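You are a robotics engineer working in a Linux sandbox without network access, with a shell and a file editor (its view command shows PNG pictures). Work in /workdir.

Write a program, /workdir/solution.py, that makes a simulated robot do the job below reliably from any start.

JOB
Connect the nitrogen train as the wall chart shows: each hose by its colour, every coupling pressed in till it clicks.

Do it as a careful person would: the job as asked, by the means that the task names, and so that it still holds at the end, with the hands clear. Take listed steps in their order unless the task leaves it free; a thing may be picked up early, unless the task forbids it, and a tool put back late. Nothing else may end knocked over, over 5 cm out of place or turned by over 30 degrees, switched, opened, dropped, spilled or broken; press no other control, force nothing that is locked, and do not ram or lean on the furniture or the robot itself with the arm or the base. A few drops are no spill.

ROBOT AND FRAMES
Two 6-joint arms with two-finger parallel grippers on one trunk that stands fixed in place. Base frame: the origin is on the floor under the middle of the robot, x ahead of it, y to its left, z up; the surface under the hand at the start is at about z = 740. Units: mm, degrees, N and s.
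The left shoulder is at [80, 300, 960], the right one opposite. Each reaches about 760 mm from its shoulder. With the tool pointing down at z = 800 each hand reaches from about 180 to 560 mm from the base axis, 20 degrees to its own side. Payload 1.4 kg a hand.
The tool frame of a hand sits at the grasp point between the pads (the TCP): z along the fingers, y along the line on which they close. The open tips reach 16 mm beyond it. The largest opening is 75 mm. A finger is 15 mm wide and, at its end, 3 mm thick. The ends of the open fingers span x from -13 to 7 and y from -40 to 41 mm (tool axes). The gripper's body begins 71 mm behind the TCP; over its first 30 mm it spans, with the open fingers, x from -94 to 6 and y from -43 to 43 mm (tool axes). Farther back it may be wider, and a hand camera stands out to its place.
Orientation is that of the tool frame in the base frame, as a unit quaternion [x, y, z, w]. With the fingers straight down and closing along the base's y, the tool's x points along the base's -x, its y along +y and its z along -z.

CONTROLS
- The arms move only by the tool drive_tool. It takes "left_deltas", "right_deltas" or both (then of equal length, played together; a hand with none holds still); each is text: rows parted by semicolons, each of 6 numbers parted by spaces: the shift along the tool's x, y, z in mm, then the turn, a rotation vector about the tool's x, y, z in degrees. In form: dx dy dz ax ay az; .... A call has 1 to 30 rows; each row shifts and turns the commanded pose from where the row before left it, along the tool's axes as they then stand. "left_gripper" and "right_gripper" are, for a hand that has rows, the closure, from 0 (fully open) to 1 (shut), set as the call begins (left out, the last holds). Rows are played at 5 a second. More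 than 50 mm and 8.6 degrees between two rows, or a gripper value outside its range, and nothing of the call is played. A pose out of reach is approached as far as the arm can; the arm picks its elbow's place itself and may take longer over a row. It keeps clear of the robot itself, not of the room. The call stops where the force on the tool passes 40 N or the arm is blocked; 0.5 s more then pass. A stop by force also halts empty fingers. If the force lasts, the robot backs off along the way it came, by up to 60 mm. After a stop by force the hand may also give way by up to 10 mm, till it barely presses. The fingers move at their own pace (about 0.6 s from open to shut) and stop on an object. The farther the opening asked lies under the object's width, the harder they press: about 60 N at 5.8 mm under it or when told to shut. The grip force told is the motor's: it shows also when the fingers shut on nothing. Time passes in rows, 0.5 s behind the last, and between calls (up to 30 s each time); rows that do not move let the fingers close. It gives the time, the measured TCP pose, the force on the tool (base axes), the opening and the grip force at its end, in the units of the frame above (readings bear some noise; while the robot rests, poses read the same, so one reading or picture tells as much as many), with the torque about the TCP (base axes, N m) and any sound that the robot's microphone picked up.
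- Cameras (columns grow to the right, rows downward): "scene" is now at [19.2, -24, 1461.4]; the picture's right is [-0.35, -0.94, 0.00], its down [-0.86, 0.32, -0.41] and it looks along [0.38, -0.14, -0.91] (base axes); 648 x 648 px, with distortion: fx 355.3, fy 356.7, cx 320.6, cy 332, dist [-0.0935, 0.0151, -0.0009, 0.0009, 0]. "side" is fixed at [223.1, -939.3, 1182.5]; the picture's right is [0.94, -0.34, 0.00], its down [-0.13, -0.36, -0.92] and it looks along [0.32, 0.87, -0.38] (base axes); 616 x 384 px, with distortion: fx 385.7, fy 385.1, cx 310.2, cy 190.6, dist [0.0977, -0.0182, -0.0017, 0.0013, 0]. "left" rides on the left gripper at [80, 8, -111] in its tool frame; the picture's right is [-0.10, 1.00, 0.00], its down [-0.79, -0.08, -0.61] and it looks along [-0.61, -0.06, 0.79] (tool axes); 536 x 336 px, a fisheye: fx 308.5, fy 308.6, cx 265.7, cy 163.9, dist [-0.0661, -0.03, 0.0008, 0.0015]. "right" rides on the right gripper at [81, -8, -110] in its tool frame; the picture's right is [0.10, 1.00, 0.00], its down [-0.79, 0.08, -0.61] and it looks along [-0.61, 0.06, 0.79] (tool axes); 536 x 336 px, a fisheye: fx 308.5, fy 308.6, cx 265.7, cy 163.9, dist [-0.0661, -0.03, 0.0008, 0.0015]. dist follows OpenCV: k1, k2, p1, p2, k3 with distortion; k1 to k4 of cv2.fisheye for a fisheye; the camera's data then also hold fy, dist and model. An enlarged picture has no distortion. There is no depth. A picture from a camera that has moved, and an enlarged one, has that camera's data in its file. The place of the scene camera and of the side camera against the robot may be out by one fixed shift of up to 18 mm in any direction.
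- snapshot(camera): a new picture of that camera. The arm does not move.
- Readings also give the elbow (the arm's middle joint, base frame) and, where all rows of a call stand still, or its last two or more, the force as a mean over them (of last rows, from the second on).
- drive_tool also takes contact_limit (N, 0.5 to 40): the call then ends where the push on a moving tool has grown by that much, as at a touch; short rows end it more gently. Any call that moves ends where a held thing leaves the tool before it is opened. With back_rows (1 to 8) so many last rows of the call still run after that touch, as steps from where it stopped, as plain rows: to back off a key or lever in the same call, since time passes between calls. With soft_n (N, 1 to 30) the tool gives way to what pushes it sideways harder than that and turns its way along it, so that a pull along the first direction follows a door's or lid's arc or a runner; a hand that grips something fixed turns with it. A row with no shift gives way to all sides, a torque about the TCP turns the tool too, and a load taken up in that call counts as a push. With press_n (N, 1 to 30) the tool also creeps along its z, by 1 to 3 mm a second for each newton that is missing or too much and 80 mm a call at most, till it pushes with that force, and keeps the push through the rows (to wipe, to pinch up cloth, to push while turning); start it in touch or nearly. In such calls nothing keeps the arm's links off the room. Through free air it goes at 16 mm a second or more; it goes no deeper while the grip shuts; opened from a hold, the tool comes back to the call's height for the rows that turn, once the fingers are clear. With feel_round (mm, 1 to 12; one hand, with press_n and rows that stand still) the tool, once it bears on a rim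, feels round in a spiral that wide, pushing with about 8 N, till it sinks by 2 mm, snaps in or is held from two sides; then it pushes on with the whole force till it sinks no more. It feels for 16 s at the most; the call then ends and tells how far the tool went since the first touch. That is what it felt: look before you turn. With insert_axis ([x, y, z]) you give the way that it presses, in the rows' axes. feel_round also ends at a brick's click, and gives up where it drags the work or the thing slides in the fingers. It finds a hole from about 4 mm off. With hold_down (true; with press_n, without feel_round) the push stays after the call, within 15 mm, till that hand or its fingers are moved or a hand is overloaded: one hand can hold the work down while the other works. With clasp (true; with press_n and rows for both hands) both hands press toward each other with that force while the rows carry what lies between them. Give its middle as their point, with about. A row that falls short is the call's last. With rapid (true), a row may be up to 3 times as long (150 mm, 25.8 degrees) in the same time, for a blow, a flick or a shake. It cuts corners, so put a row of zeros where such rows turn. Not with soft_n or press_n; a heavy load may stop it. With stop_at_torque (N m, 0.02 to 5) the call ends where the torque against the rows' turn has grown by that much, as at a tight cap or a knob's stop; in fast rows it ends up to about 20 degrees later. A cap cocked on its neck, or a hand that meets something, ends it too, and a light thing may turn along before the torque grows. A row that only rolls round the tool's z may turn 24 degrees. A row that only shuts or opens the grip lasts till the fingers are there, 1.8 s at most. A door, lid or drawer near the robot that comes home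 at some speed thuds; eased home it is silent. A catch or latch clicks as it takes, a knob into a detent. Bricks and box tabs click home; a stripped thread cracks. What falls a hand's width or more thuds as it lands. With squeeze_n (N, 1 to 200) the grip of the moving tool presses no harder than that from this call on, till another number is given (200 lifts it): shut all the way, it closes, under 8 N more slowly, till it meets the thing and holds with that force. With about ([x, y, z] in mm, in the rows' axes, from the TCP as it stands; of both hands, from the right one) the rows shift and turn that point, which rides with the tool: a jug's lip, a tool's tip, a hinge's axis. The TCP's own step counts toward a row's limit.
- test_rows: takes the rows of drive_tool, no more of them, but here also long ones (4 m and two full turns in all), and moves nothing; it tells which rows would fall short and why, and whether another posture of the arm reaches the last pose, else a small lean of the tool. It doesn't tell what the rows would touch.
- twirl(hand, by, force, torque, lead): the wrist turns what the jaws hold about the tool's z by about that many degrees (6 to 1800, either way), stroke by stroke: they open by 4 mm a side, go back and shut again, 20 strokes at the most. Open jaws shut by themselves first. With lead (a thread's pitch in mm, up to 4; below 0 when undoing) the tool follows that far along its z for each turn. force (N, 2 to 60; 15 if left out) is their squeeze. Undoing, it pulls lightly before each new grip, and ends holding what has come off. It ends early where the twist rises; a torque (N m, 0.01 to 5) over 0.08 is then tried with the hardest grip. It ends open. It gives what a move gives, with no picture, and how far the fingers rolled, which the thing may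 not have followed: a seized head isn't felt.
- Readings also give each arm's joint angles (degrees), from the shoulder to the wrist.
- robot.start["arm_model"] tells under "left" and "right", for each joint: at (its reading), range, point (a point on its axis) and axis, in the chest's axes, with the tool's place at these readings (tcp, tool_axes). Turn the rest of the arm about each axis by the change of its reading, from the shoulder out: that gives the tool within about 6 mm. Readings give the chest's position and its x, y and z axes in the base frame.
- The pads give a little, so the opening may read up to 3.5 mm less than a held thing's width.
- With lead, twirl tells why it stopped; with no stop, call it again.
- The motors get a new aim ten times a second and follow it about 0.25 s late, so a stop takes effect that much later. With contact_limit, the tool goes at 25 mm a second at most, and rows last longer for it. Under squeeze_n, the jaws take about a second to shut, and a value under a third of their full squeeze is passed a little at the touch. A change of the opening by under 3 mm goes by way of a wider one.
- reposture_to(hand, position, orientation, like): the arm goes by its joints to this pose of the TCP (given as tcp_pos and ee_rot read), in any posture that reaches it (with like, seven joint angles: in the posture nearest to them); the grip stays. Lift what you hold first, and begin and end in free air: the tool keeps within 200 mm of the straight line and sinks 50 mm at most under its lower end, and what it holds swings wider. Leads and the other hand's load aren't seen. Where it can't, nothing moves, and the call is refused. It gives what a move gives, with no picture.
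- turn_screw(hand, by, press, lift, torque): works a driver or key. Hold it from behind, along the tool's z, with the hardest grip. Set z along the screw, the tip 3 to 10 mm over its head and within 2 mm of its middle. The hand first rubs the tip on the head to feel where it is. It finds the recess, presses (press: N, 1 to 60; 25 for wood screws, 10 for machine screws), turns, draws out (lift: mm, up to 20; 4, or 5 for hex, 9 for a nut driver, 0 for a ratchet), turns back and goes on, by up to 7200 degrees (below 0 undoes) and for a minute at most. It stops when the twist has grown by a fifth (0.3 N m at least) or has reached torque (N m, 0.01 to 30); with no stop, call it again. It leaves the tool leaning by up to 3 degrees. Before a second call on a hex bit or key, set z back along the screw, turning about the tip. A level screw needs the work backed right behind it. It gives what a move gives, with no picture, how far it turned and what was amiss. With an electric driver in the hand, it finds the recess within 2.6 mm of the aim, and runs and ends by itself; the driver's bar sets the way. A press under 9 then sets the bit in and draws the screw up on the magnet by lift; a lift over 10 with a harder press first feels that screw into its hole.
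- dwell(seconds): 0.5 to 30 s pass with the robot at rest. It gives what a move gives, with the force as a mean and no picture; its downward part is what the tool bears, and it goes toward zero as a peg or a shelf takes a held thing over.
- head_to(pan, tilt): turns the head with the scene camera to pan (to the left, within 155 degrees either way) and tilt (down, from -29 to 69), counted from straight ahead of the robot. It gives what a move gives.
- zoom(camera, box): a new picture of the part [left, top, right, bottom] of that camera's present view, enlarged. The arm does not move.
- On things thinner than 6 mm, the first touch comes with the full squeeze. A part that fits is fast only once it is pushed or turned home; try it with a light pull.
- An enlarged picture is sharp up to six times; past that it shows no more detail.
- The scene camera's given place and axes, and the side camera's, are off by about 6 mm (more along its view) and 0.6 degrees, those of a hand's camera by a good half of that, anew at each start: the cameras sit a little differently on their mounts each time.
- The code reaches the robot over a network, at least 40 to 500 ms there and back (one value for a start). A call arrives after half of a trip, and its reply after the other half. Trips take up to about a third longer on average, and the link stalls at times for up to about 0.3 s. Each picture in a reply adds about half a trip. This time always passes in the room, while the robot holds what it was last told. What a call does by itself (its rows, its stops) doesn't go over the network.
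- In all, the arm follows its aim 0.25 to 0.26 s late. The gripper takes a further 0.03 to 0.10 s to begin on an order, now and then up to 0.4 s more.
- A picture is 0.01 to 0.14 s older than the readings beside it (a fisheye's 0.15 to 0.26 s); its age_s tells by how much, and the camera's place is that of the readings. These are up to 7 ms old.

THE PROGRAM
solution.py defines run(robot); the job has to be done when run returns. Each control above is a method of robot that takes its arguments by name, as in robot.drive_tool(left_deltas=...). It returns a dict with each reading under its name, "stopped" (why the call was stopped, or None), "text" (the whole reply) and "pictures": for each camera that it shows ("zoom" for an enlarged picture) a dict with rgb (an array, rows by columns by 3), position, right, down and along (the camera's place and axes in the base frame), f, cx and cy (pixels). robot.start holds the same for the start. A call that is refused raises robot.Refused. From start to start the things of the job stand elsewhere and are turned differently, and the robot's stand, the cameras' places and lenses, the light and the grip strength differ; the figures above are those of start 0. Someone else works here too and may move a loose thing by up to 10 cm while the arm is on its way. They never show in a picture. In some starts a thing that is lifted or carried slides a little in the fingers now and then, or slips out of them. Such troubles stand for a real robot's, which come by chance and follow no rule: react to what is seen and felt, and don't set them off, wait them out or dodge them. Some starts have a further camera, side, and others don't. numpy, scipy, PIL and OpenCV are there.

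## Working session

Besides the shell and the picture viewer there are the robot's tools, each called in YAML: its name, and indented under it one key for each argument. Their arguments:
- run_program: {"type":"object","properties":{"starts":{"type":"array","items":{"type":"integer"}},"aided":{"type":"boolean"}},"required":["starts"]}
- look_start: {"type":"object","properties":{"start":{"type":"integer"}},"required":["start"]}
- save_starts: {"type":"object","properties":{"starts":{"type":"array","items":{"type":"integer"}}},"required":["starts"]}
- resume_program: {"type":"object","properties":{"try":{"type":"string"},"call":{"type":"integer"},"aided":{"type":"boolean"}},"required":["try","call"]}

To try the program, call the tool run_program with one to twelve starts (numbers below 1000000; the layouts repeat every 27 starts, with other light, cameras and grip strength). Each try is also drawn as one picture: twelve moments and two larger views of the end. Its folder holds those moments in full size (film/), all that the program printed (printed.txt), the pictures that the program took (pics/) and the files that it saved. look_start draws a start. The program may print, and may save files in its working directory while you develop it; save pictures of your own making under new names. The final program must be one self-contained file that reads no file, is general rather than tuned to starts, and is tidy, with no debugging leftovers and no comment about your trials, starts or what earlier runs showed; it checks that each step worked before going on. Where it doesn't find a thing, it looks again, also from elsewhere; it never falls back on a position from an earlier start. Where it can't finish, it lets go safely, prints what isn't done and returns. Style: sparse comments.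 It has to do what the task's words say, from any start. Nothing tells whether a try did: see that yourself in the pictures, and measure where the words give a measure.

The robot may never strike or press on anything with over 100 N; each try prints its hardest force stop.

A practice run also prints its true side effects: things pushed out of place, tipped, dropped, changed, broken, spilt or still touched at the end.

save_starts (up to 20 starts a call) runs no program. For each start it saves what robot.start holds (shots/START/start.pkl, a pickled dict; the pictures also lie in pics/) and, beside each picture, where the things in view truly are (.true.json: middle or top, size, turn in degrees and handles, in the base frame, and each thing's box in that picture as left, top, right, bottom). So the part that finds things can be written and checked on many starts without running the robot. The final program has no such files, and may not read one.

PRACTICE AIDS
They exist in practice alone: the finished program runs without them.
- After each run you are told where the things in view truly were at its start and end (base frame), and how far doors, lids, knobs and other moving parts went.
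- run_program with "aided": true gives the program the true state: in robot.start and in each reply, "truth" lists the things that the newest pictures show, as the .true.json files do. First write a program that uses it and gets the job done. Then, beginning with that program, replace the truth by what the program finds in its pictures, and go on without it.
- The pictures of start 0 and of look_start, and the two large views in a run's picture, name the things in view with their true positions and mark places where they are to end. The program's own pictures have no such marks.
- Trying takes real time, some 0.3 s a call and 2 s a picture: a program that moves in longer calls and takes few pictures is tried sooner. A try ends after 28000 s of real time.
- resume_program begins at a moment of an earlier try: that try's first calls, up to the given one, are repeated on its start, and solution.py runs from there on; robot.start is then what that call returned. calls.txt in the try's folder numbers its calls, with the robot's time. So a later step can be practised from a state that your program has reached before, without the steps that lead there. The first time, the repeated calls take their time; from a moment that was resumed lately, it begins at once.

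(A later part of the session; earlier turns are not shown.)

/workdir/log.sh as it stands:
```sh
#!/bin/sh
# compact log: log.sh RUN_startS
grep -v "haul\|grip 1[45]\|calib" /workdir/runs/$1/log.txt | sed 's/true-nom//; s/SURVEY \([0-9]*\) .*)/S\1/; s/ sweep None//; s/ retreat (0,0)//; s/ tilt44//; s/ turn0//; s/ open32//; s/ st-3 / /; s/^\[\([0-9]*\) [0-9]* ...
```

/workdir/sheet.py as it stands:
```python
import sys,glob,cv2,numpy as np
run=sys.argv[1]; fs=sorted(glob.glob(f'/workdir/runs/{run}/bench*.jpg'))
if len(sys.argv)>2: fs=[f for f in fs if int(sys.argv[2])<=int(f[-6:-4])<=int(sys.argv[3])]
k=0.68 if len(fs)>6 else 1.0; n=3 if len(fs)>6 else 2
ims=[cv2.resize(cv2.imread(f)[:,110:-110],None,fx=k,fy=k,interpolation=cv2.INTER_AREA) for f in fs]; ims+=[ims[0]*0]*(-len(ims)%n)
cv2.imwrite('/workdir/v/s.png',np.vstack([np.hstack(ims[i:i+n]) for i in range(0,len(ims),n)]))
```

View /workdir/v/s.png

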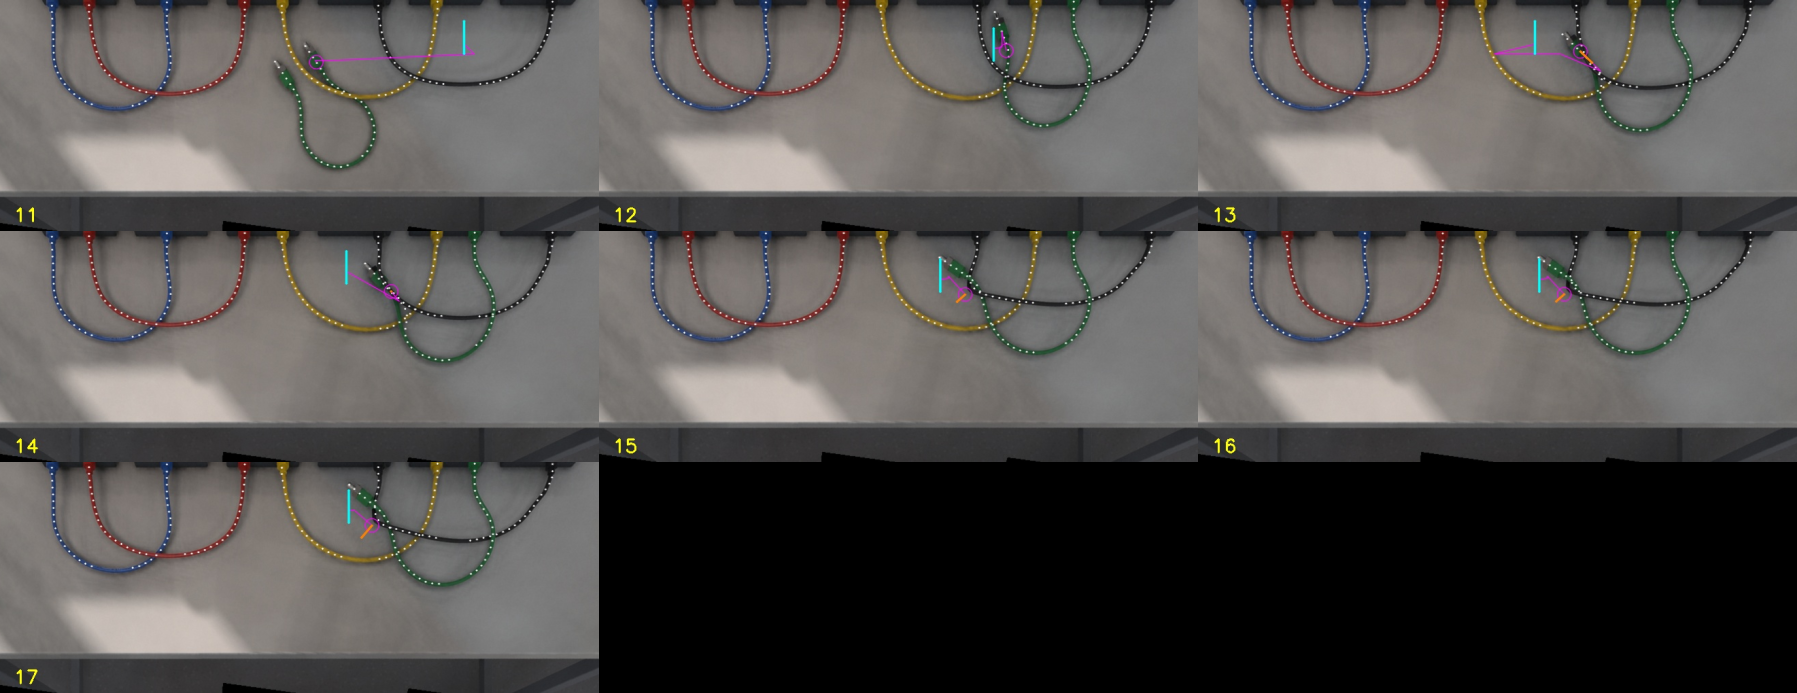

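```bash
cd /workdir; cat src/f_grasp.py src/c_hose.py
```

```text
TILT, APEX, CARRY_Z = 44.0, np.array([7.0, 0, 16]), PORT_Z + 27
SLEEVE, NUT = -3.0, 12.0
PLATFORM_X, PLATFORM_Z = 178.0, 850.0
FINGER = np.array([[x, 0.0, z] for z in range(16, -72, -8) for x in np.linspace(7, -13 - 0.93 * (16 - z), 2 + (16 - z) // 8)])
BODY = np.array([[x, y, z] for y in (-45, 0, 45) for x, z in
                 ((7, -71), (-45, -71), (-94, -71), (-94, -101), (-125, -150), (-125, -210))]
                + [[x, y, z] for x in (62, 98) for y in (-28, 0, 28) for z in (-96, -126)], float)


def outline(opening):
    """Points on the hand's surface, in the tool's frame."""
    thickness = 3 + 0.3 * (16 - FINGER[:, 2:])
    return np.vstack([BODY] + [FINGER + [0, side, 0] * (opening / 2 + share * thickness)
                               for side in (1, -1) for share in (0, 1)])


def holding(tilt, turn=0.0):
    """The tool's pose in the level frame of the place that it grasps."""
    R = attitude(turn, tilt)
    lead = 8 * max(0, 1 - (tilt / TILT) ** 2)
    return pose(R, [0, 0, -5.0] - rot([0, 0, turn]) @ [lead, 0, 0] - R @ APEX)


def stiffness(free):
    """A measure of how hard a hose resists a push, so far from the coupling that holds it."""
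    return 0.2 + (45 / np.maximum(free, 15)) ** 3


def stretch(hand, y):
    """The cost of working at y with a hand, which grows across the robot's middle."""
    return -0.02 * hand.sign * y + 0.3 * max(0, -hand.sign * y - 60)


@dataclass
class Grasp:
    """Shut fingers come down at the offset sweep and push hanging hoses aside; they leave by the offset retreat."""

    hand: Hand
    coupling: Coupling
    station: float
    frame: np.ndarray
    tilt: float = TILT
    turn: float = 0.0
    opening: float = 30.0
    cost: float = 0.0
    sweep: complex = None
    retreat: complex = 0j

    def tool(self, offset=0j, height=0.0):
        return self.frame @ shift(offset.real, offset.imag, height) @ holding(self.tilt, self.turn)

    def held(self):
        """The coupling's pose in the tool's frame, once the pads have squared it up."""
        return inv(self.frame @ holding(self.tilt, 180 * round(self.turn / 180))) @ self.coupling.T

    def on_hose(self):
        return self.station < -COLLAR


class Layout:
    """What one look at the bench tells about the room for the hands."""

    def __init__(self, bench, hoses, wanted):
        self.bench, self.row, self.hoses, self.wanted, self.dearest = bench, bench.row, hoses, wanted, np.inf
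        for upper, lower in permutations(hoses.values(), 2):
            if upper.loose:
                upper.rest_on(lower)
        self.taken = [end.port for hose in hoses.values() for end in hose.ends if end.port is not None]

    def clearance(self, T, opening):
        """The hand's least distance from the boxes, their columns and the couplings in their ports."""
        points = apply(inv(self.row.T) @ T, outline(opening))
        gaps = [np.min(-points[points[:, 2] < 950, 0], initial=99)]
        low = points[points[:, 2] < PORT_Z + 12]
        for y in self.row.y[self.taken]:
            gaps.append(np.min(np.maximum(-low[:, 0] - 38, np.abs(low[:, 1] - y) - 9), initial=99))
        return min(gaps)

    def reaches(self, hand, T, opening):
        if self.clearance(T, opening) < 4 or (q := hand.solve(T, margin=3)) is None:
            return False
        x, _, z = apply(hand.chain(q), BODY).T
        return np.all((x > PLATFORM_X) | (z > PLATFORM_Z)) and hand.solve(raised(T, 55), margin=3) is not None

    def serves(self, hand, port):
        return all(hand.solve(self.row.before(port, ahead, up) @ shift(SLEEVE) @ holding(TILT), margin=5) is not None
                   for ahead, up in ((-15, 0), (40, 30)))

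    def apart_from(self, end, station):
        """Each hose with a mask of its points, but for the stretch from this end to well past a station."""
        return [(hose, hose.from_end(end) > max(140, 75 - station) if end in hose.ends else np.ones(len(hose.line), bool))
                for hose in self.hoses.values()]

    def obstacles(self, end, station=0):
        """A picture of what lies on the bench besides this end."""
        image = np.zeros(self.bench.hoses.shape, np.float32)
        for hose, mask in self.apart_from(end, station):
            uv = np.int32(8 * self.bench.pixels(flat(hose.points)))
            for i in np.flatnonzero(mask[1:] & mask[:-1] & (hose.points[1:, 2] < 755)):
                cv2.line(image, uv[i], uv[i + 1], 1, 5, shift=3)
            for other in hose.loose:
                if other is not end:
                    corners = apply(other.T, [[-HEX, -8, 0], [COLLAR, -8, 0], [COLLAR, 8, 0], [-HEX, 8, 0]])
                    cv2.fillConvexPoly(image, np.int32(8 * self.bench.pixels(flat(corners))), 2, shift=3)
        return image

    def clutter(self, image, frames, tilt, opening):
        """The area of other things where the fingers come down and close, for each (x, y, heading)."""
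        length, width = 7 if tilt > 35 else 11, opening / 2 + 4.5
        return self.bench.sample(image, frames, patch((-length, length), (-width, width))).mean(1) * 4 * length * width

    def ways_in(self, end, frame, station, opening):
        """Ways past the hoses that hang over a grasp: cost, sweep and retreat."""
        parts = [(hose.points[mask], hose.free[mask]) for hose, mask in self.apart_from(end, station)]
        points, free = (np.concatenate(part) for part in zip(*parts))
        points, free = flat(apply(inv(frame), points[points[:, 2] >= 755])), free[points[:, 2] >= 755]

        def retreat(start):
            nose = TIP + 8 - station if station > -60 else 30
            over = (points - start)[(np.abs((points - start).imag) < 14) & (np.abs((points - start).real - nose / 2) < nose / 2)]
            return start.imag * 1j + min(start.real, 0) - np.max(nose - over.real, initial=0)

        length, width = 16, opening / 2 + 11
        if not np.any((np.abs(points.real) < length) & (np.abs(points.imag) < width)):
            return [(0.1 * abs(retreat(0j)), None, retreat(0j))]
        ways = []
        for way in np.exp(1j * np.radians(np.arange(0, 360, 30))):
            lead = next((s for s in range(0, 50, 8) if np.abs(points - 5 - s * way).min() > 16), None)
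            if lead is not None:
                turned, depth = points / way, length * abs(way.real) + width * abs(way.imag)
                pushed = ((np.abs(turned.imag) < length * abs(way.imag) + width * abs(way.real))
                          & (turned.real < lead) & (turned.real > -depth))
                push = np.max((turned.real[pushed] + depth) * stiffness(free[pushed]), initial=0)
                ways.append((4 + push + 0.1 * (lead + abs(retreat(lead * way))), lead * way, retreat(lead * way)))
        return sorted(ways, key=lambda option: option[0])[:4]

    def grasps(self, end, hands, stations, tilts, turns, tried):
        """The grasps that look possible, the best first."""
        hose, found = self.hoses[end.colour], []
        for station in stations:
            frame, image = hose.frame(end, station), self.obstacles(end, station)
            if end.score == 0 and hose.showing_at(flat(frame[:3, 3])) < 0.5:
                continue
            ways = {opening: self.ways_in(end, frame, station, opening) for opening in (15, 22, 25, 32, 36)}
            for tilt, turn in product(tilts, turns):
                openings = (22, 15) if station < -COLLAR else (32, 25) if turn % 180 == 0 else (36,)
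                place = [*frame[:2, 3], np.angle(flat(frame[:3, 0]), deg=True) + turn]
                area, opening = min((self.clutter(image, place, tilt, opening)[0] + 6 * i, opening)
                                    for i, opening in enumerate(openings))
                cost = area + 0.3 * abs(wrap(2 * turn)) + 0.4 * abs(station - SLEEVE) + 0.1 * abs(tilt - TILT)
                found += [Grasp(hand, end, station, frame, tilt, turn, opening,
                                cost + extra + stretch(hand, frame[1, 3]), sweep, retreat)
                          for hand in hands for extra, sweep, retreat in ways[opening]
                          if sweep is None or station > -30 or hose.height(end, station) < 753]
        for grasp in found:
            for earlier in tried:
                if np.linalg.norm(earlier.frame[:3, 3] - grasp.frame[:3, 3]) < 35:
                    apart = np.linalg.norm(gap(earlier.tool(), grasp.tool()) / [8, 8, 8, 14, 14, 14])
                    grasp.cost += (30 if earlier.hand is grasp.hand else 15) * np.exp(-apart ** 2 / 2)
        for grasp in sorted(found, key=lambda g: g.cost):
            stops = [(grasp.tool(offset, height), opening) for offset, height, opening in
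                     ((0j, 0, grasp.opening), (grasp.sweep, 17, 0), (grasp.retreat or None, 4, 15)) if offset is not None]
            if grasp.cost < self.dearest and all(self.reaches(grasp.hand, *stop) for stop in stops):
                yield grasp


STRIDE, HOSE_LENGTH = 5.0, 350.0


def meetings(a, b):
    """Where two lines cross: the index of the stretch on each, and the point."""
    u, v, offset = np.diff(a)[:, None], np.diff(b), b[:-1] - a[:-1, None]
    with np.errstate(all="ignore"):
        s, t = (offset / v).imag / (u / v).imag, (offset / u).imag / -(v / u).imag
    return [(i, j, a[i] + s[i, j] * u[i, 0]) for i, j in np.argwhere((s >= 0) & (s < 1) & (t >= 0) & (t < 1))]


def inside(line, points, inward):
    """How far points lie inside the loop of a line whose ends are carried on to the boxes."""
    outline = np.r_[line[0] + 300 * flat(inward), line, line[-1] + 300 * flat(inward)]
    outline = np.float32(lifted(outline, 0)[:, :2])
    return np.array([cv2.pointPolygonTest(outline, (float(p.real), float(p.imag)), True) for p in points])


class Hose:
    """A hose from the tip of its left coupling to that of its right one: line as it appears, points as it hangs."""

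    LEAD = np.outer(np.arange(TIP, -COLLAR, -STRIDE), [1, 0, 0])

    def __init__(self, bench, ends, middle, score):
        self.bench, self.colour, self.score = bench, ends[0].colour, score
        first, second = (bench.apparent(apply(end.T, self.LEAD)) for end in ends)
        line = np.r_[first, middle, second[::-1]]
        steps = np.diff(line)
        turning = np.angle(steps[1:] / steps[:-1]).sum()
        self.ends, self.line = (list(ends), line) if turning > 0 else (list(ends[::-1]), line[::-1])
        self.loose = [end for end in self.ends if end.port is None]
        self.free = np.min([self.from_end(end) + (1e3 if end.port is None else -TIP - COLLAR) for end in self.ends], 0)
        sag, reach = (36, 300) if self.loose else (17, 175)
        z = PORT_Z - sag * np.sin(np.pi / 2 * np.clip(self.free / reach, 0, 1)) ** 2
        self.points = on_level(bench.eye, lifted(self.line, AXIS_Z), z)

    def partner(self, end):
        return self.ends[end is self.ends[0]]

    def side(self, end):
        return 1 if end is self.ends[0] else -1

    def from_end(self, end):
        """The length along the hose from an end's tip to each point."""
        lengths = np.r_[0, np.cumsum(np.abs(np.diff(self.line)))]
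        return lengths if end is self.ends[0] else lengths[-1] - lengths

    def frame(self, end, station):
        """The level pose on a coupling or its hose, at a station counted forward from the sleeve's middle."""
        if station > -COLLAR:
            return end.T @ shift(station)
        near = np.abs(self.from_end(end) - TIP + station) < 11
        points = self.points[near][np.argsort(self.from_end(end)[near])]
        return level(np.r_[points.mean(0)[:2], AXIS_Z], np.angle(flat(points[0] - points[-1]), deg=True))

    def height(self, end, station):
        return np.interp(TIP - station, *np.array(sorted(zip(self.from_end(end), self.points[:, 2]))).T)

    def showing_at(self, point):
        return self.bench.at(self.bench.shares[self.colour], np.array([point]))[0]

    def showing(self, index, point):
        """How clearly this hose shows at a point of its line."""
        if min(index, len(self.line) - 2 - index) < (TIP - HEX) / STRIDE:
            return 0.45
        way = self.line[index + 1] - self.line[index]
        return self.bench.at(self.bench.shares[self.colour], point + way / abs(way) * np.arange(-2, 3)).mean()

    def crossings(self, other):
        """The indices on this line and on the other's where this hose lies over the other."""
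        return [(i, j) for i, j, point in meetings(self.line, other.line)
                if self.showing(i, point) - other.showing(j, point) > 0.2]

    def rest_on(self, other):
        """Lifts the points of this hose where it lies over another."""
        lengths, z = self.from_end(self.ends[0]), self.points[:, 2]
        for i, j in self.crossings(other):
            spans = np.clip([lengths[i] - TIP, lengths[-1] - lengths[i] - TIP], 20, 130)
            share = np.clip(np.abs(lengths - lengths[i]) / np.where(lengths < lengths[i], *spans), 0, 1)
            z = np.maximum(z, 746 + (other.points[j, 2] + 6 - 746) * np.cos(np.pi / 2 * share) ** 2)
        self.points = on_level(self.bench.eye, lifted(self.line, AXIS_Z), z)

    def upper_end(self):
        """Where the hose crosses itself, the end whose part runs on top, unshaded by the other."""
        def shade(index, point):
            way = self.line[index + 1] - self.line[index]
            return self.bench.at(self.bench.image.max(2), point + way / abs(way) * np.arange(-7, 8)).min()

        for i, j, point in meetings(self.line, self.line):
            if j > i + 3:
                return self.ends[int(shade(j, point) > shade(i, point))]
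        return None


class Tracer:
    """Finds the hose of one colour by following it from its couplings."""

    def __init__(self, bench, colour):
        self.bench, self.colour = bench, colour
        others = np.max([share * (name != colour) for name, share in bench.shares.items()], 0)
        unknown = bench.hidden | (np.arange(len(others))[:, None] > bench.depth - 6) * (colour == "black")
        self.support = np.max([1.2 * cv2.GaussianBlur(bench.shares[colour], (0, 0), 2.2),
                               0.5 * cv2.GaussianBlur(others, (0, 0), 1.5), np.float32(0.5 * unknown)], 0)

    def follow(self, end, count):
        """The likeliest ways on from a coupling: their points, last directions and scores."""
        points = self.bench.apparent(apply(end.T, [[-COLLAR, 0, 0]]))[:, None]
        way, bend, score = -np.exp(1j * np.radians([end.heading])), np.zeros(1), np.zeros(1)
        for _ in range(count):
            parent, change = (g.ravel() for g in np.meshgrid(np.arange(len(score)), [0, 1.5, -1.5, 4, -4, 9, -9]))
            bend = bend[parent] + change
            way = way[parent] * np.exp(1j * np.radians(bend))
            point = points[parent, -1] + STRIDE * way
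            gain = self.bench.at(self.support, point)
            score = score[parent] + gain - (change / 12) ** 2 - (bend / 45) ** 2
            order = np.argsort(-score)
            cells = np.round(np.c_[point.real, point.imag, 8 * np.angle(way)] / np.where(gain > 0.55, 1.2, 2.5)[:, None])
            keep = order[np.sort(np.unique(cells[order] @ [1e8, 1e4, 1], return_index=True)[1])[:700]]
            points, way, bend, score = np.c_[points[parent[keep]], point[keep]], way[keep], bend[keep], score[keep]
        return points, way, score / count

    def joined(self, ends, halves):
        (a, way_a, score_a), (b, way_b, score_b) = halves
        join, bend = (b[:, -1] - a[:, -1, None]) / way_a[:, None], np.angle(-way_b / way_a[:, None])
        misfit = ((join.real - 22) / 14) ** 2 + ((join.imag - join.real * bend / 2) / 2.5) ** 2 + (bend / 0.5) ** 2
        scores = (score_a[:, None] + score_b - misfit / a.shape[1]) / 2
        i, j = np.unravel_index(scores.argmax(), scores.shape)
        return Hose(self.bench, ends, np.r_[a[i], b[j, ::-1]], scores[i, j])

    def hose(self, seated):
        """The hose with these couplings in ports, or None. An end that is out of sight has the score 0."""
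        taken = [self.bench.apparent(end.place) for end in seated]
        found = [end for end in self.bench.couplings(self.colour) if all(abs(flat(end.place) - p) > 20 for p in taken)]
        ends = seated + found[:2 * (2 - len(seated))]
        halves = [self.follow(end, int(HOSE_LENGTH / 2 / STRIDE) - 2) for end in ends]
        hoses = [self.joined((ends[i], ends[j]), (halves[i], halves[j]))
                 for i, j in combinations(range(len(ends)), 2) if i == 0 or not seated]
        best = max(hoses, key=lambda hose: hose.score + 0.5 * sum(end.score for end in hose.ends), default=None)
        if len(seated) == 2 or best and best.score > 0.35:
            return best
        if not ends or ends[0].score < 0.7:
            return None
        points, way, score = (part[0] for part in self.follow(ends[0], int(HOSE_LENGTH / STRIDE)))
        unseen = Coupling(self.colour, level(lifted(points[-1] + COLLAR * way, AXIS_Z), np.angle(way, deg=True)), 0)
        return Hose(self.bench, (ends[0], unseen), points[:-1], score)
```

```bash
cd /workdir; for r in 233 260; do echo == $r; ./log.sh 037_start$r 130 | grep -v "probe\|CLOSE" | sed 's/ [0-9]:1[0-9]\.[05]//g' | tr '\n' '|' | sed 's/|[0-9]* S[0-9]* *|/\n/g'; echo; done; grep CLOSE runs/037_*/log.txt | cut -c1-100 | awk '{print $1,$4,$5,$6,$7}' | sed 's/runs.037_start//; s/.log.txt:.[0-9]*//' | paste - - - - -
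```

```text
== 233
47 S1  |57 LAY right yellow(79,-431,-6) open25 cost3 route 4
73 PLUG left blue(81,-201,-2) cost-2 0 False route 4
98 PLUG left blue(103,-117,-56) cost-4 2 True route 4
122 LAY left red(67,-34,-4) cost-5 route 4
139 LAY right green(140,-351,56) open25 cost5 route 4
154 PLUG left red(64,14,16) st-6 cost28 sweep (-16,0) retreat (-41,0) 1 False route 4
189 PLUG left red(49,-92,-16) cost-4 3 True route 6
222 PLUG right yellow(66,-453,-26) cost-3 7 False route 4
245 PLUG right yellow(53,-373,36) cost-1 4 True route 4
284 PLUG right black(171,-640,28) st1 cost-5 9 False route 4
311 PLUG right black(150,-558,72) cost-5 6 True route 4
345 LAY right green(107,-397,58) st-26 open22 cost7 route 4|356    grip 8.0 miss [2.8 1.4 1.9]  [ 0.1 -3.6  1.5] yaw -8 pitch 4
366 PLUG right green(115,-370,-2) st1 cost0 5 False route 4
406 PLUG right green(99,-463,-28) st1 cost15 sweep (4,-7) retreat (0,-7) 8 True route 6|409    seen 0.51 [ 3.1  1.6 -1.5]|the green coupling did not click; trying again
450 PLUG right green(102,-476,-46) st1 cost8 sweep (0,-0) retreat (-14,0) 8 True route 6|453    seen 0.51 [ 3.9 -3.1  0. ]|the green coupling did not click; trying again
575 PLUG right green(93,-476,-44) st1 turn-18 open36 cost21 sweep (0,-0) retreat (-10,0) 8 True route 6|578    seen 0.55 [  0.5 -11.3  -7. ]
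582 PLUG right green(93,-476,-42) st1 turn-18 open36 cost22 sweep (0,-0) retreat (-10,0) 8 True route 6|594    settle 5 [2.6 0.3 2.5] load [ 0.3  1.5  0.1  1.  -2.7 -0. ]|676   ! None stopped in row 14 (right hand): the arm was blocked (hand on something outside); the commanded pose is now the measur|the green coupling did not click; trying again
710 PLUG right green(75,-472,-36) cost-1 8 True route 6|713    seen 0.54 [ 3.8 -1.   0. ]|the green coupling did not click; trying again
743 PLUG right green(71,-473,-32) turn18 open36 cost15 8 True route 6|746    seen 0.60 [2.7 9.9 0. ]
750 PLUG right green(71,-473,-32) turn18 open36 cost15 8 True route 6|the green coupling did not click; trying again
784 PLUG right green(75,-483,-38) st1 cost15 sweep (0,-0) retreat (-14,0) 8 True route 6|787    seen 0.95 [10.3 -0.2  1.5]
791 PLUG right green(75,-483,-38) st1 cost15 sweep (0,-0) retreat (-14,0) 8 True route 6|861 SURVEY 23  |Done: every coupling has clicked into the port that the chart names.|861 clicked 10 setbacks {'yellow': 0.5, 'red': 0.5, 'green': 6.0} steps 22 real 3286|
== 260
47 S1  |57 LAY right yellow(79,-430,-8) open25 cost3 route 4
75 PLUG left blue(81,-201,-0) cost-1 0 False route 4
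101 PLUG left blue(104,-116,-56) cost-3 2 True route 4
125 LAY left red(66,-35,-4) cost-5 route 4
139 LAY right green(139,-350,54) open25 cost4 route 4
155 PLUG left red(62,12,16) st-6 cost31 sweep (-16,0) retreat (-38,0) 1 False route 4
191 PLUG left red(44,-90,-12) cost-4 3 True route 6
229 PLUG right yellow(66,-453,-26) cost-4 7 False route 4
255 PLUG right yellow(53,-377,34) cost-2 4 True route 4
288 LAY right green(106,-394,60) st-26 open22 cost6 route 4|298    settle 5 [0.1 1.2 2.6] load [ 0.   0.3  0.   3.1  0.4 -0. ]|299    grip 7.9 miss [0.1 1.2 2.6]  [-0.7 -1.1  0.2] yaw -10 pitch 4
310 PLUG right black(173,-640,26) turn18 open36 cost3 9 False route 4|313    seen 0.81 [-2.2 -3.4  2.5]
358 PLUG right black(151,-555,70) cost-6 6 True route 4
382 PLUG right green(116,-373,6) cost2 sweep (0,0) 5 False route 4|385    seen 0.87 [-4.1 -0.6 -1.5]
419 PLUG right green(97,-444,-10) st-6 cost14 sweep (-16,0) retreat (-44,0) 8 True route 6|422    seen 0.51 [3.7 5.2 4. ]
426 PLUG right green(97,-444,-10) st-6 cost14 sweep (-16,0) retreat (-44,0) 8 True route 6|the green coupling did not click; trying again
551 PLUG right green(77,-443,-22) st-6 cost23 sweep (-24,0) retreat (-51,0) 8 True route 6|554    seen 0.50 [4.1 0.6 3. ]
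558 PLUG right green(77,-443,-22) st-6 cost26 sweep (-32,0) retreat (-55,0) 8 True route 6|572    grip 0.0 miss [ 0.1 -0.7  0.7]  [-14.4 -26.   15.9] yaw -16 pitch -8|the fingers missed the green coupling; trying again
579 PLUG right green(98,-476,-40) st1 cost7 sweep (0,0) retreat (-12,0) 8 True route 6|582    seen 0.52 [ 4.5 -1.5 -3. ]|592    settle 5 [3.1 2.7 3. ] load [-0.2  0.8  0.9  4.1 -2.3 -0.9]|the green coupling did not click; trying again
617 PLUG right green(98,-470,-40) st-6 cost22 sweep (8,0) retreat (-4,0) 8 True route 6|620    seen 0.58 [ 6.7 -0.2  3. ]|the green coupling did not click; trying again
659 PLUG right green(107,-464,-42) st-6 cost27 sweep (-16,0) retreat (-39,0) 8 True route 6|662    seen 0.61 [ 9.1 -1.9 -3. ]
666 PLUG right green(107,-464,-42) st-6 cost27 sweep (-16,0) retreat (-39,0) 8 True route 6|701   ! None stopped in row 6 (right hand): the arm was blocked; the commanded pose is now the measured one []|the green coupling did not click; trying again
793 PLUG right green(86,-477,-40) st1 cost14 sweep (0,-0) retreat (-9,0) 8 True route 6|796    seen 0.50 [ 1.  -0.4  2.5]|the green coupling did not click; trying again
916 PLUG right green(80,-479,-38) st1 turn18 open36 cost22 sweep (0,-0) retreat (-3,0) 8 True route 6|919    seen 0.73 [  8.7   4.3 -11. ]
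923 PLUG right green(80,-479,-38) st1 turn18 open36 cost22 sweep (0,-0) retreat (-3,0) 8 True route 6|935    settle 5 [1.2 1.8 2.4] load [ 0.   0.3  0.2  2.7 -0.6 -0.3]|973 SURVEY 25  |Done: every coupling has clicked into the port that the chart names.|973 clicked 10 setbacks {'yellow': 0.5, 'red': 0.5, 'green': 7.0} steps 24 real 3745|
221 red ['0.68', '0.58', None]	221 yellow ['0.70', '0.83', '0.78']	221 green ['0.69', '0.70', '0.64']	221 blue ['0.83', '0.86', '0.73']	221 black ['0.91', '0.63', '0.86']
229 red ['0.69', '0.74', '0.40',	229 yellow ['0.64', '0.47', '0.55',	229 green ['0.69', '0.56', '0.58',	229 blue ['0.76', '0.80', '0.58',	229 black ['0.86', '0.68', '0.78',
233 red ['0.61', '0.68', '0.60',	233 yellow ['0.53', None, '0.64',	233 green ['0.66', '0.45', '0.62',	233 blue ['0.71', '0.80', '0.82',	233 black ['0.59', '0.50', '0.57',
234 red ['0.74', '0.75', '0.65',	234 yellow ['0.47', '0.41', '0.69',	234 green ['0.65', '0.74', '0.70',	234 blue ['0.68', '0.76', '0.83',	234 black ['0.84', '0.53', '0.85',
236 red ['0.79', None, None]	236 yellow [None, '0.59', '0.52']	236 green ['0.80', '0.66', '0.42']	236 blue ['0.85', '0.65', '0.39']	236 black ['0.61', '0.67', '0.60']
242 red ['0.65', '0.59', '0.74',	242 yellow ['0.84', '0.66', '0.86',	242 green ['0.66', '0.62', '0.62',	242 blue ['0.68', '0.77', '0.80',	242 black ['0.90', '0.80', '0.70',
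248 red ['0.64', '0.43', None]	248 yellow ['0.56', '0.70', '0.56']	248 green ['0.67', '0.58', '0.42']	248 blue ['0.83', '0.64', '0.37']	248 black ['0.91', '0.83', '0.79']
256 red ['0.72', '0.80', '0.76',	256 yellow ['0.73', '0.54', '0.63',	256 green ['0.75', '0.70', '0.69',	256 blue ['0.81', '0.84', '0.82',	256 black ['0.92', '0.75', '0.84',
260 red ['0.73', '0.71', '0.62',	260 yellow ['0.51', '0.38', '0.67',	260 green ['0.61', '0.47', '0.64',	260 blue ['0.72', '0.78', '0.83',	260 black ['0.61', '0.41', '0.57',
261 red ['0.41', '0.63', '0.41',	261 yellow ['0.43', None, '0.63',	261 green ['0.50', '0.37', '0.60',	261 blue ['0.66', '0.72', '0.68',	261 black ['0.71', '0.59', '0.79',
263 red ['0.79', '0.45', None]	263 yellow ['0.51', '0.63', '0.64']	263 green ['0.78', '0.71', '0.51']	263 blue ['0.85', '0.71', '0.43']	263 black ['0.56', '0.68', '0.63']
269 red ['0.63', '0.61', '0.34',	269 yellow ['0.82', '0.61', '0.74',	269 green ['0.63', '0.57', '0.43',	269 blue ['0.71', '0.79', '0.53',	269 black ['0.89', '0.78', '0.55',
```

```bash
cd /workdir; python3 sheet.py 037_start233 9 23; ./log.sh 037_start233 150 | sed -n '/^406 PLUG/,$p' | grep -v " S[0-9]" | cut -c1-130 | head -70
```

```text
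406 PLUG right green(99,-463,-28) st1 cost15 sweep (4,-7) retreat (0,-7) 8 True route 6
409    seen 0.51 [ 3.1  1.6 -1.5]
440    probe 8 -0.5,0.4 -> -0.4,11.8 3N:14.5 12N:16.7 0N:14.1 pull 1.2  [-11.8   1.7   0.7] yaw -3 pitch -12 
the green coupling did not click; trying again
450 PLUG right green(102,-476,-46) st1 cost8 sweep (0,-0) retreat (-14,0) 8 True route 6
453    seen 0.51 [ 3.9 -3.1  0. ]
478    probe 8 -0.5,0.4 -> -0.6,-2.1 3N:-1.7 12N:-0.9 0N:-2.5 pull 1.6  [5.8 1.9 8.2] yaw 0 pitch -1 
486    probe 8 -0.5,2.4 -> -1.0,-1.2 3N:-1.6 12N:-0.9 0N:-4.0 pull 1.7  [ 5.9 -0.4  6.8] yaw 1 pitch -5 
494    probe 8 -0.3,4.5 -> -0.6,1.0 3N:-1.8 12N:-1.1 0N:-4.6 pull 2.1  [5.3 0.8 6.5] yaw 1 pitch -5 
502    probe 8 0.2,6.0 -> -0.5,1.2 3N:-1.7 12N:-0.7 0N:-3.6 pull 1.4  [ 5.4 -0.4  6.3] yaw 0 pitch -5 
510    probe 8 -0.1,7.9 -> -1.6,3.8 3N:-1.7 12N:-0.8 0N:-3.8 pull 2.1  [5.3 0.7 6.8] yaw 1 pitch -6 
518    probe 8 3.9,4.1 -> 2.5,-0.3 3N:-1.8 12N:-1.0 0N:-2.4 pull 1.5  [ 5.2 -0.4  6.9] yaw 1 pitch -6 
526    probe 8 -2.9,4.4 -> -4.9,1.3 3N:-1.6 12N:-1.0 0N:-2.6 pull 1.5  [5.4 0.2 6.5] yaw 1 pitch -6 
534    probe 8 3.4,7.6 -> 1.3,4.2 3N:-1.9 12N:-0.8 0N:-2.5 pull 2.4  [5.6 0.3 6.6] yaw 1 pitch -5 
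542    probe 8 -1.8,0.5 -> -3.8,-4.2 3N:-1.5 12N:-0.4 0N:-2.4 pull 1.1  [ 6.  -0.   6.7] yaw 1 pitch -5 
550    probe 8 3.3,-0.0 -> 2.2,-4.0 3N:-1.7 12N:-0.8 0N:-3.6 pull 3.3  [5.5 1.  6.2] yaw 1 pitch -6 
558    probe 8 5.0,6.4 -> 3.2,2.7 3N:-1.7 12N:-0.7 0N:-3.7 pull 1.0  [6.1 1.4 6.2] yaw 1 pitch -5 
566    probe 8 -2.4,2.8 -> -4.0,0.4 3N:-1.7 12N:-0.8 0N:-4.0 pull 1.0  [4.9 1.  6.5] yaw 1 pitch -6 
the green coupling did not click; trying again
575 PLUG right green(93,-476,-44) st1 turn-18 open36 cost21 sweep (0,-0) retreat (-10,0) 8 True route 6
578    seen 0.55 [  0.5 -11.3  -7. ]
582 PLUG right green(93,-476,-42) st1 turn-18 open36 cost22 sweep (0,-0) retreat (-10,0) 8 True route 6
594    settle 5 [2.6 0.3 2.5] load [ 0.3  1.5  0.1  1.  -2.7 -0. ]
609    probe 8 -0.5,0.4 -> -2.1,8.0 3N:10.9 12N:12.0 0N:10.0 pull 1.3  [-7.4  0.9 10.4] yaw 2 pitch -2 
617    probe 8 0.1,-2.6 -> 0.2,3.3 3N:10.7 12N:12.1 0N:10.0 pull 1.3  [-7.2  0.2  9.6] yaw 2 pitch -7 
625    probe 8 -0.2,-4.8 -> -1.7,2.6 3N:11.2 12N:11.8 0N:10.3 pull 1.5  [-6.7 -0.2  9.4] yaw 1 pitch -8 
633    probe 8 0.3,-6.6 -> 0.8,-0.2 3N:10.8 12N:12.0 0N:10.2 pull 0.9  [-6.5  0.2 10.1] yaw 1 pitch -8 
641    probe 8 -1.8,-7.4 -> -2.0,-2.1 3N:10.8 12N:11.8 0N:10.1 pull 1.0  [-6.7  0.8 10. ] yaw 1 pitch -8 
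649    probe 8 1.2,-8.7 -> -1.4,-2.2 3N:10.9 12N:12.1 0N:10.0 pull 0.3  [-7.1 -0.7  9.5] yaw 1 pitch -8 
657    probe 8 -2.8,-5.1 -> -3.0,1.2 3N:10.7 12N:11.6 0N:9.4 pull 0.7  [-6.6  0.9  9.5] yaw 1 pitch -9 
665    probe 8 2.7,-9.2 -> 2.7,-1.0 3N:11.0 12N:12.2 0N:9.9 pull 0.9  [-7.3  0.4  9.2] yaw 1 pitch -9 
676   ! None stopped in row 14 (right hand): the arm was blocked (hand on something outside); the commanded pose is now the measur
676    probe 8 1.4,-11.5 -> 0.6,-5.6 3N:11.0 12N:18.3 21N:19.0 24N:19.3 26N:19.9 29N:19.4 pull 0.9  [-6.6 -0.3  9.6] yaw 2 pitch -
684    probe 8 3.6,-3.6 -> 2.7,3.1 3N:10.9 12N:11.9 0N:10.3 pull 2.8  [-7.1  0.1 10. ] yaw 3 pitch -10 
692    probe 8 -4.3,-7.7 -> -5.1,-0.4 3N:10.9 12N:12.1 0N:10.1 pull 3.7  [-7.4 -0.4  9.6] yaw 2 pitch -6 
700    probe 8 -3.3,-2.5 -> -4.7,7.0 3N:10.9 12N:12.0 0N:10.2 pull 3.1  [-7.1 -0.9 10.3] yaw 1 pitch -6 
the green coupling did not click; trying again
710 PLUG right green(75,-472,-36) cost-1 8 True route 6
713    seen 0.54 [ 3.8 -1.   0. ]
734    probe 8 -0.5,0.4 -> 0.1,8.4 3N:11.5 12N:12.4 0N:10.1 pull 1.1  [-8.1  1.1  9.4] yaw 0 pitch 4 
the green coupling did not click; trying again
743 PLUG right green(71,-473,-32) turn18 open36 cost15 8 True route 6
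746    seen 0.60 [2.7 9.9 0. ]
750 PLUG right green(71,-473,-32) turn18 open36 cost15 8 True route 6
775    probe 8 -0.5,0.4 -> -1.9,8.2 3N:11.6 12N:12.6 0N:10.8 pull 0.6  [-7.5  2.   5.5] yaw -2 pitch 2 
the green coupling did not click; trying again
784 PLUG right green(75,-483,-38) st1 cost15 sweep (0,-0) retreat (-14,0) 8 True route 6
787    seen 0.95 [10.3 -0.2  1.5]
791 PLUG right green(75,-483,-38) st1 cost15 sweep (0,-0) retreat (-14,0) 8 True route 6
815    probe 8 -0.5,0.4 -> -2.0,4.0 3N:8.4 12N:9.5 0N:7.0 pull 0.5  [-4.7  1.7  8.2] yaw 0 pitch 7 
823    probe 8 0.1,-1.5 -> -0.3,3.3 3N:8.7 12N:9.5 0N:7.7 pull 1.1  [-5.4 -0.2  7.9] yaw 0 pitch 3 
831    probe 8 -0.0,-3.4 -> -0.7,1.6 3N:8.6 12N:9.5 0N:7.6 pull 0.4  [-4.8  0.   7.6] yaw 0 pitch 1 
839    probe 8 0.0,-5.3 -> -1.5,0.5 3N:8.5 12N:9.8 0N:7.9 pull 0.8  [-5.3 -0.1  7.4] yaw 0 pitch 1 
847    probe 8 1.4,-6.6 -> 1.4,-2.0 3N:8.6 12N:9.4 0N:7.8 pull 0.7  [-5.1  0.2  7.4] yaw -1 pitch -0 
855    probe 8 -1.4,-7.1 -> -1.8,-3.1 3N:8.6 12N:13.8 21N:19.6 pull 0.4  [-5.2 -0.4  8. ] yaw -1 pitch 1 SNAP
861 SURVEY 23  1:12.0 3:12.0 4:12.5 7:12.5 5:11.5 8:11.5 0:11.5 2:12.0 6:12.0 9:12.0 
Done: every coupling has clicked into the port that the chart names.
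861 clicked 10 setbacks {'yellow': 0.5, 'red': 0.5, 'green': 6.0} steps 22 real 3286
```

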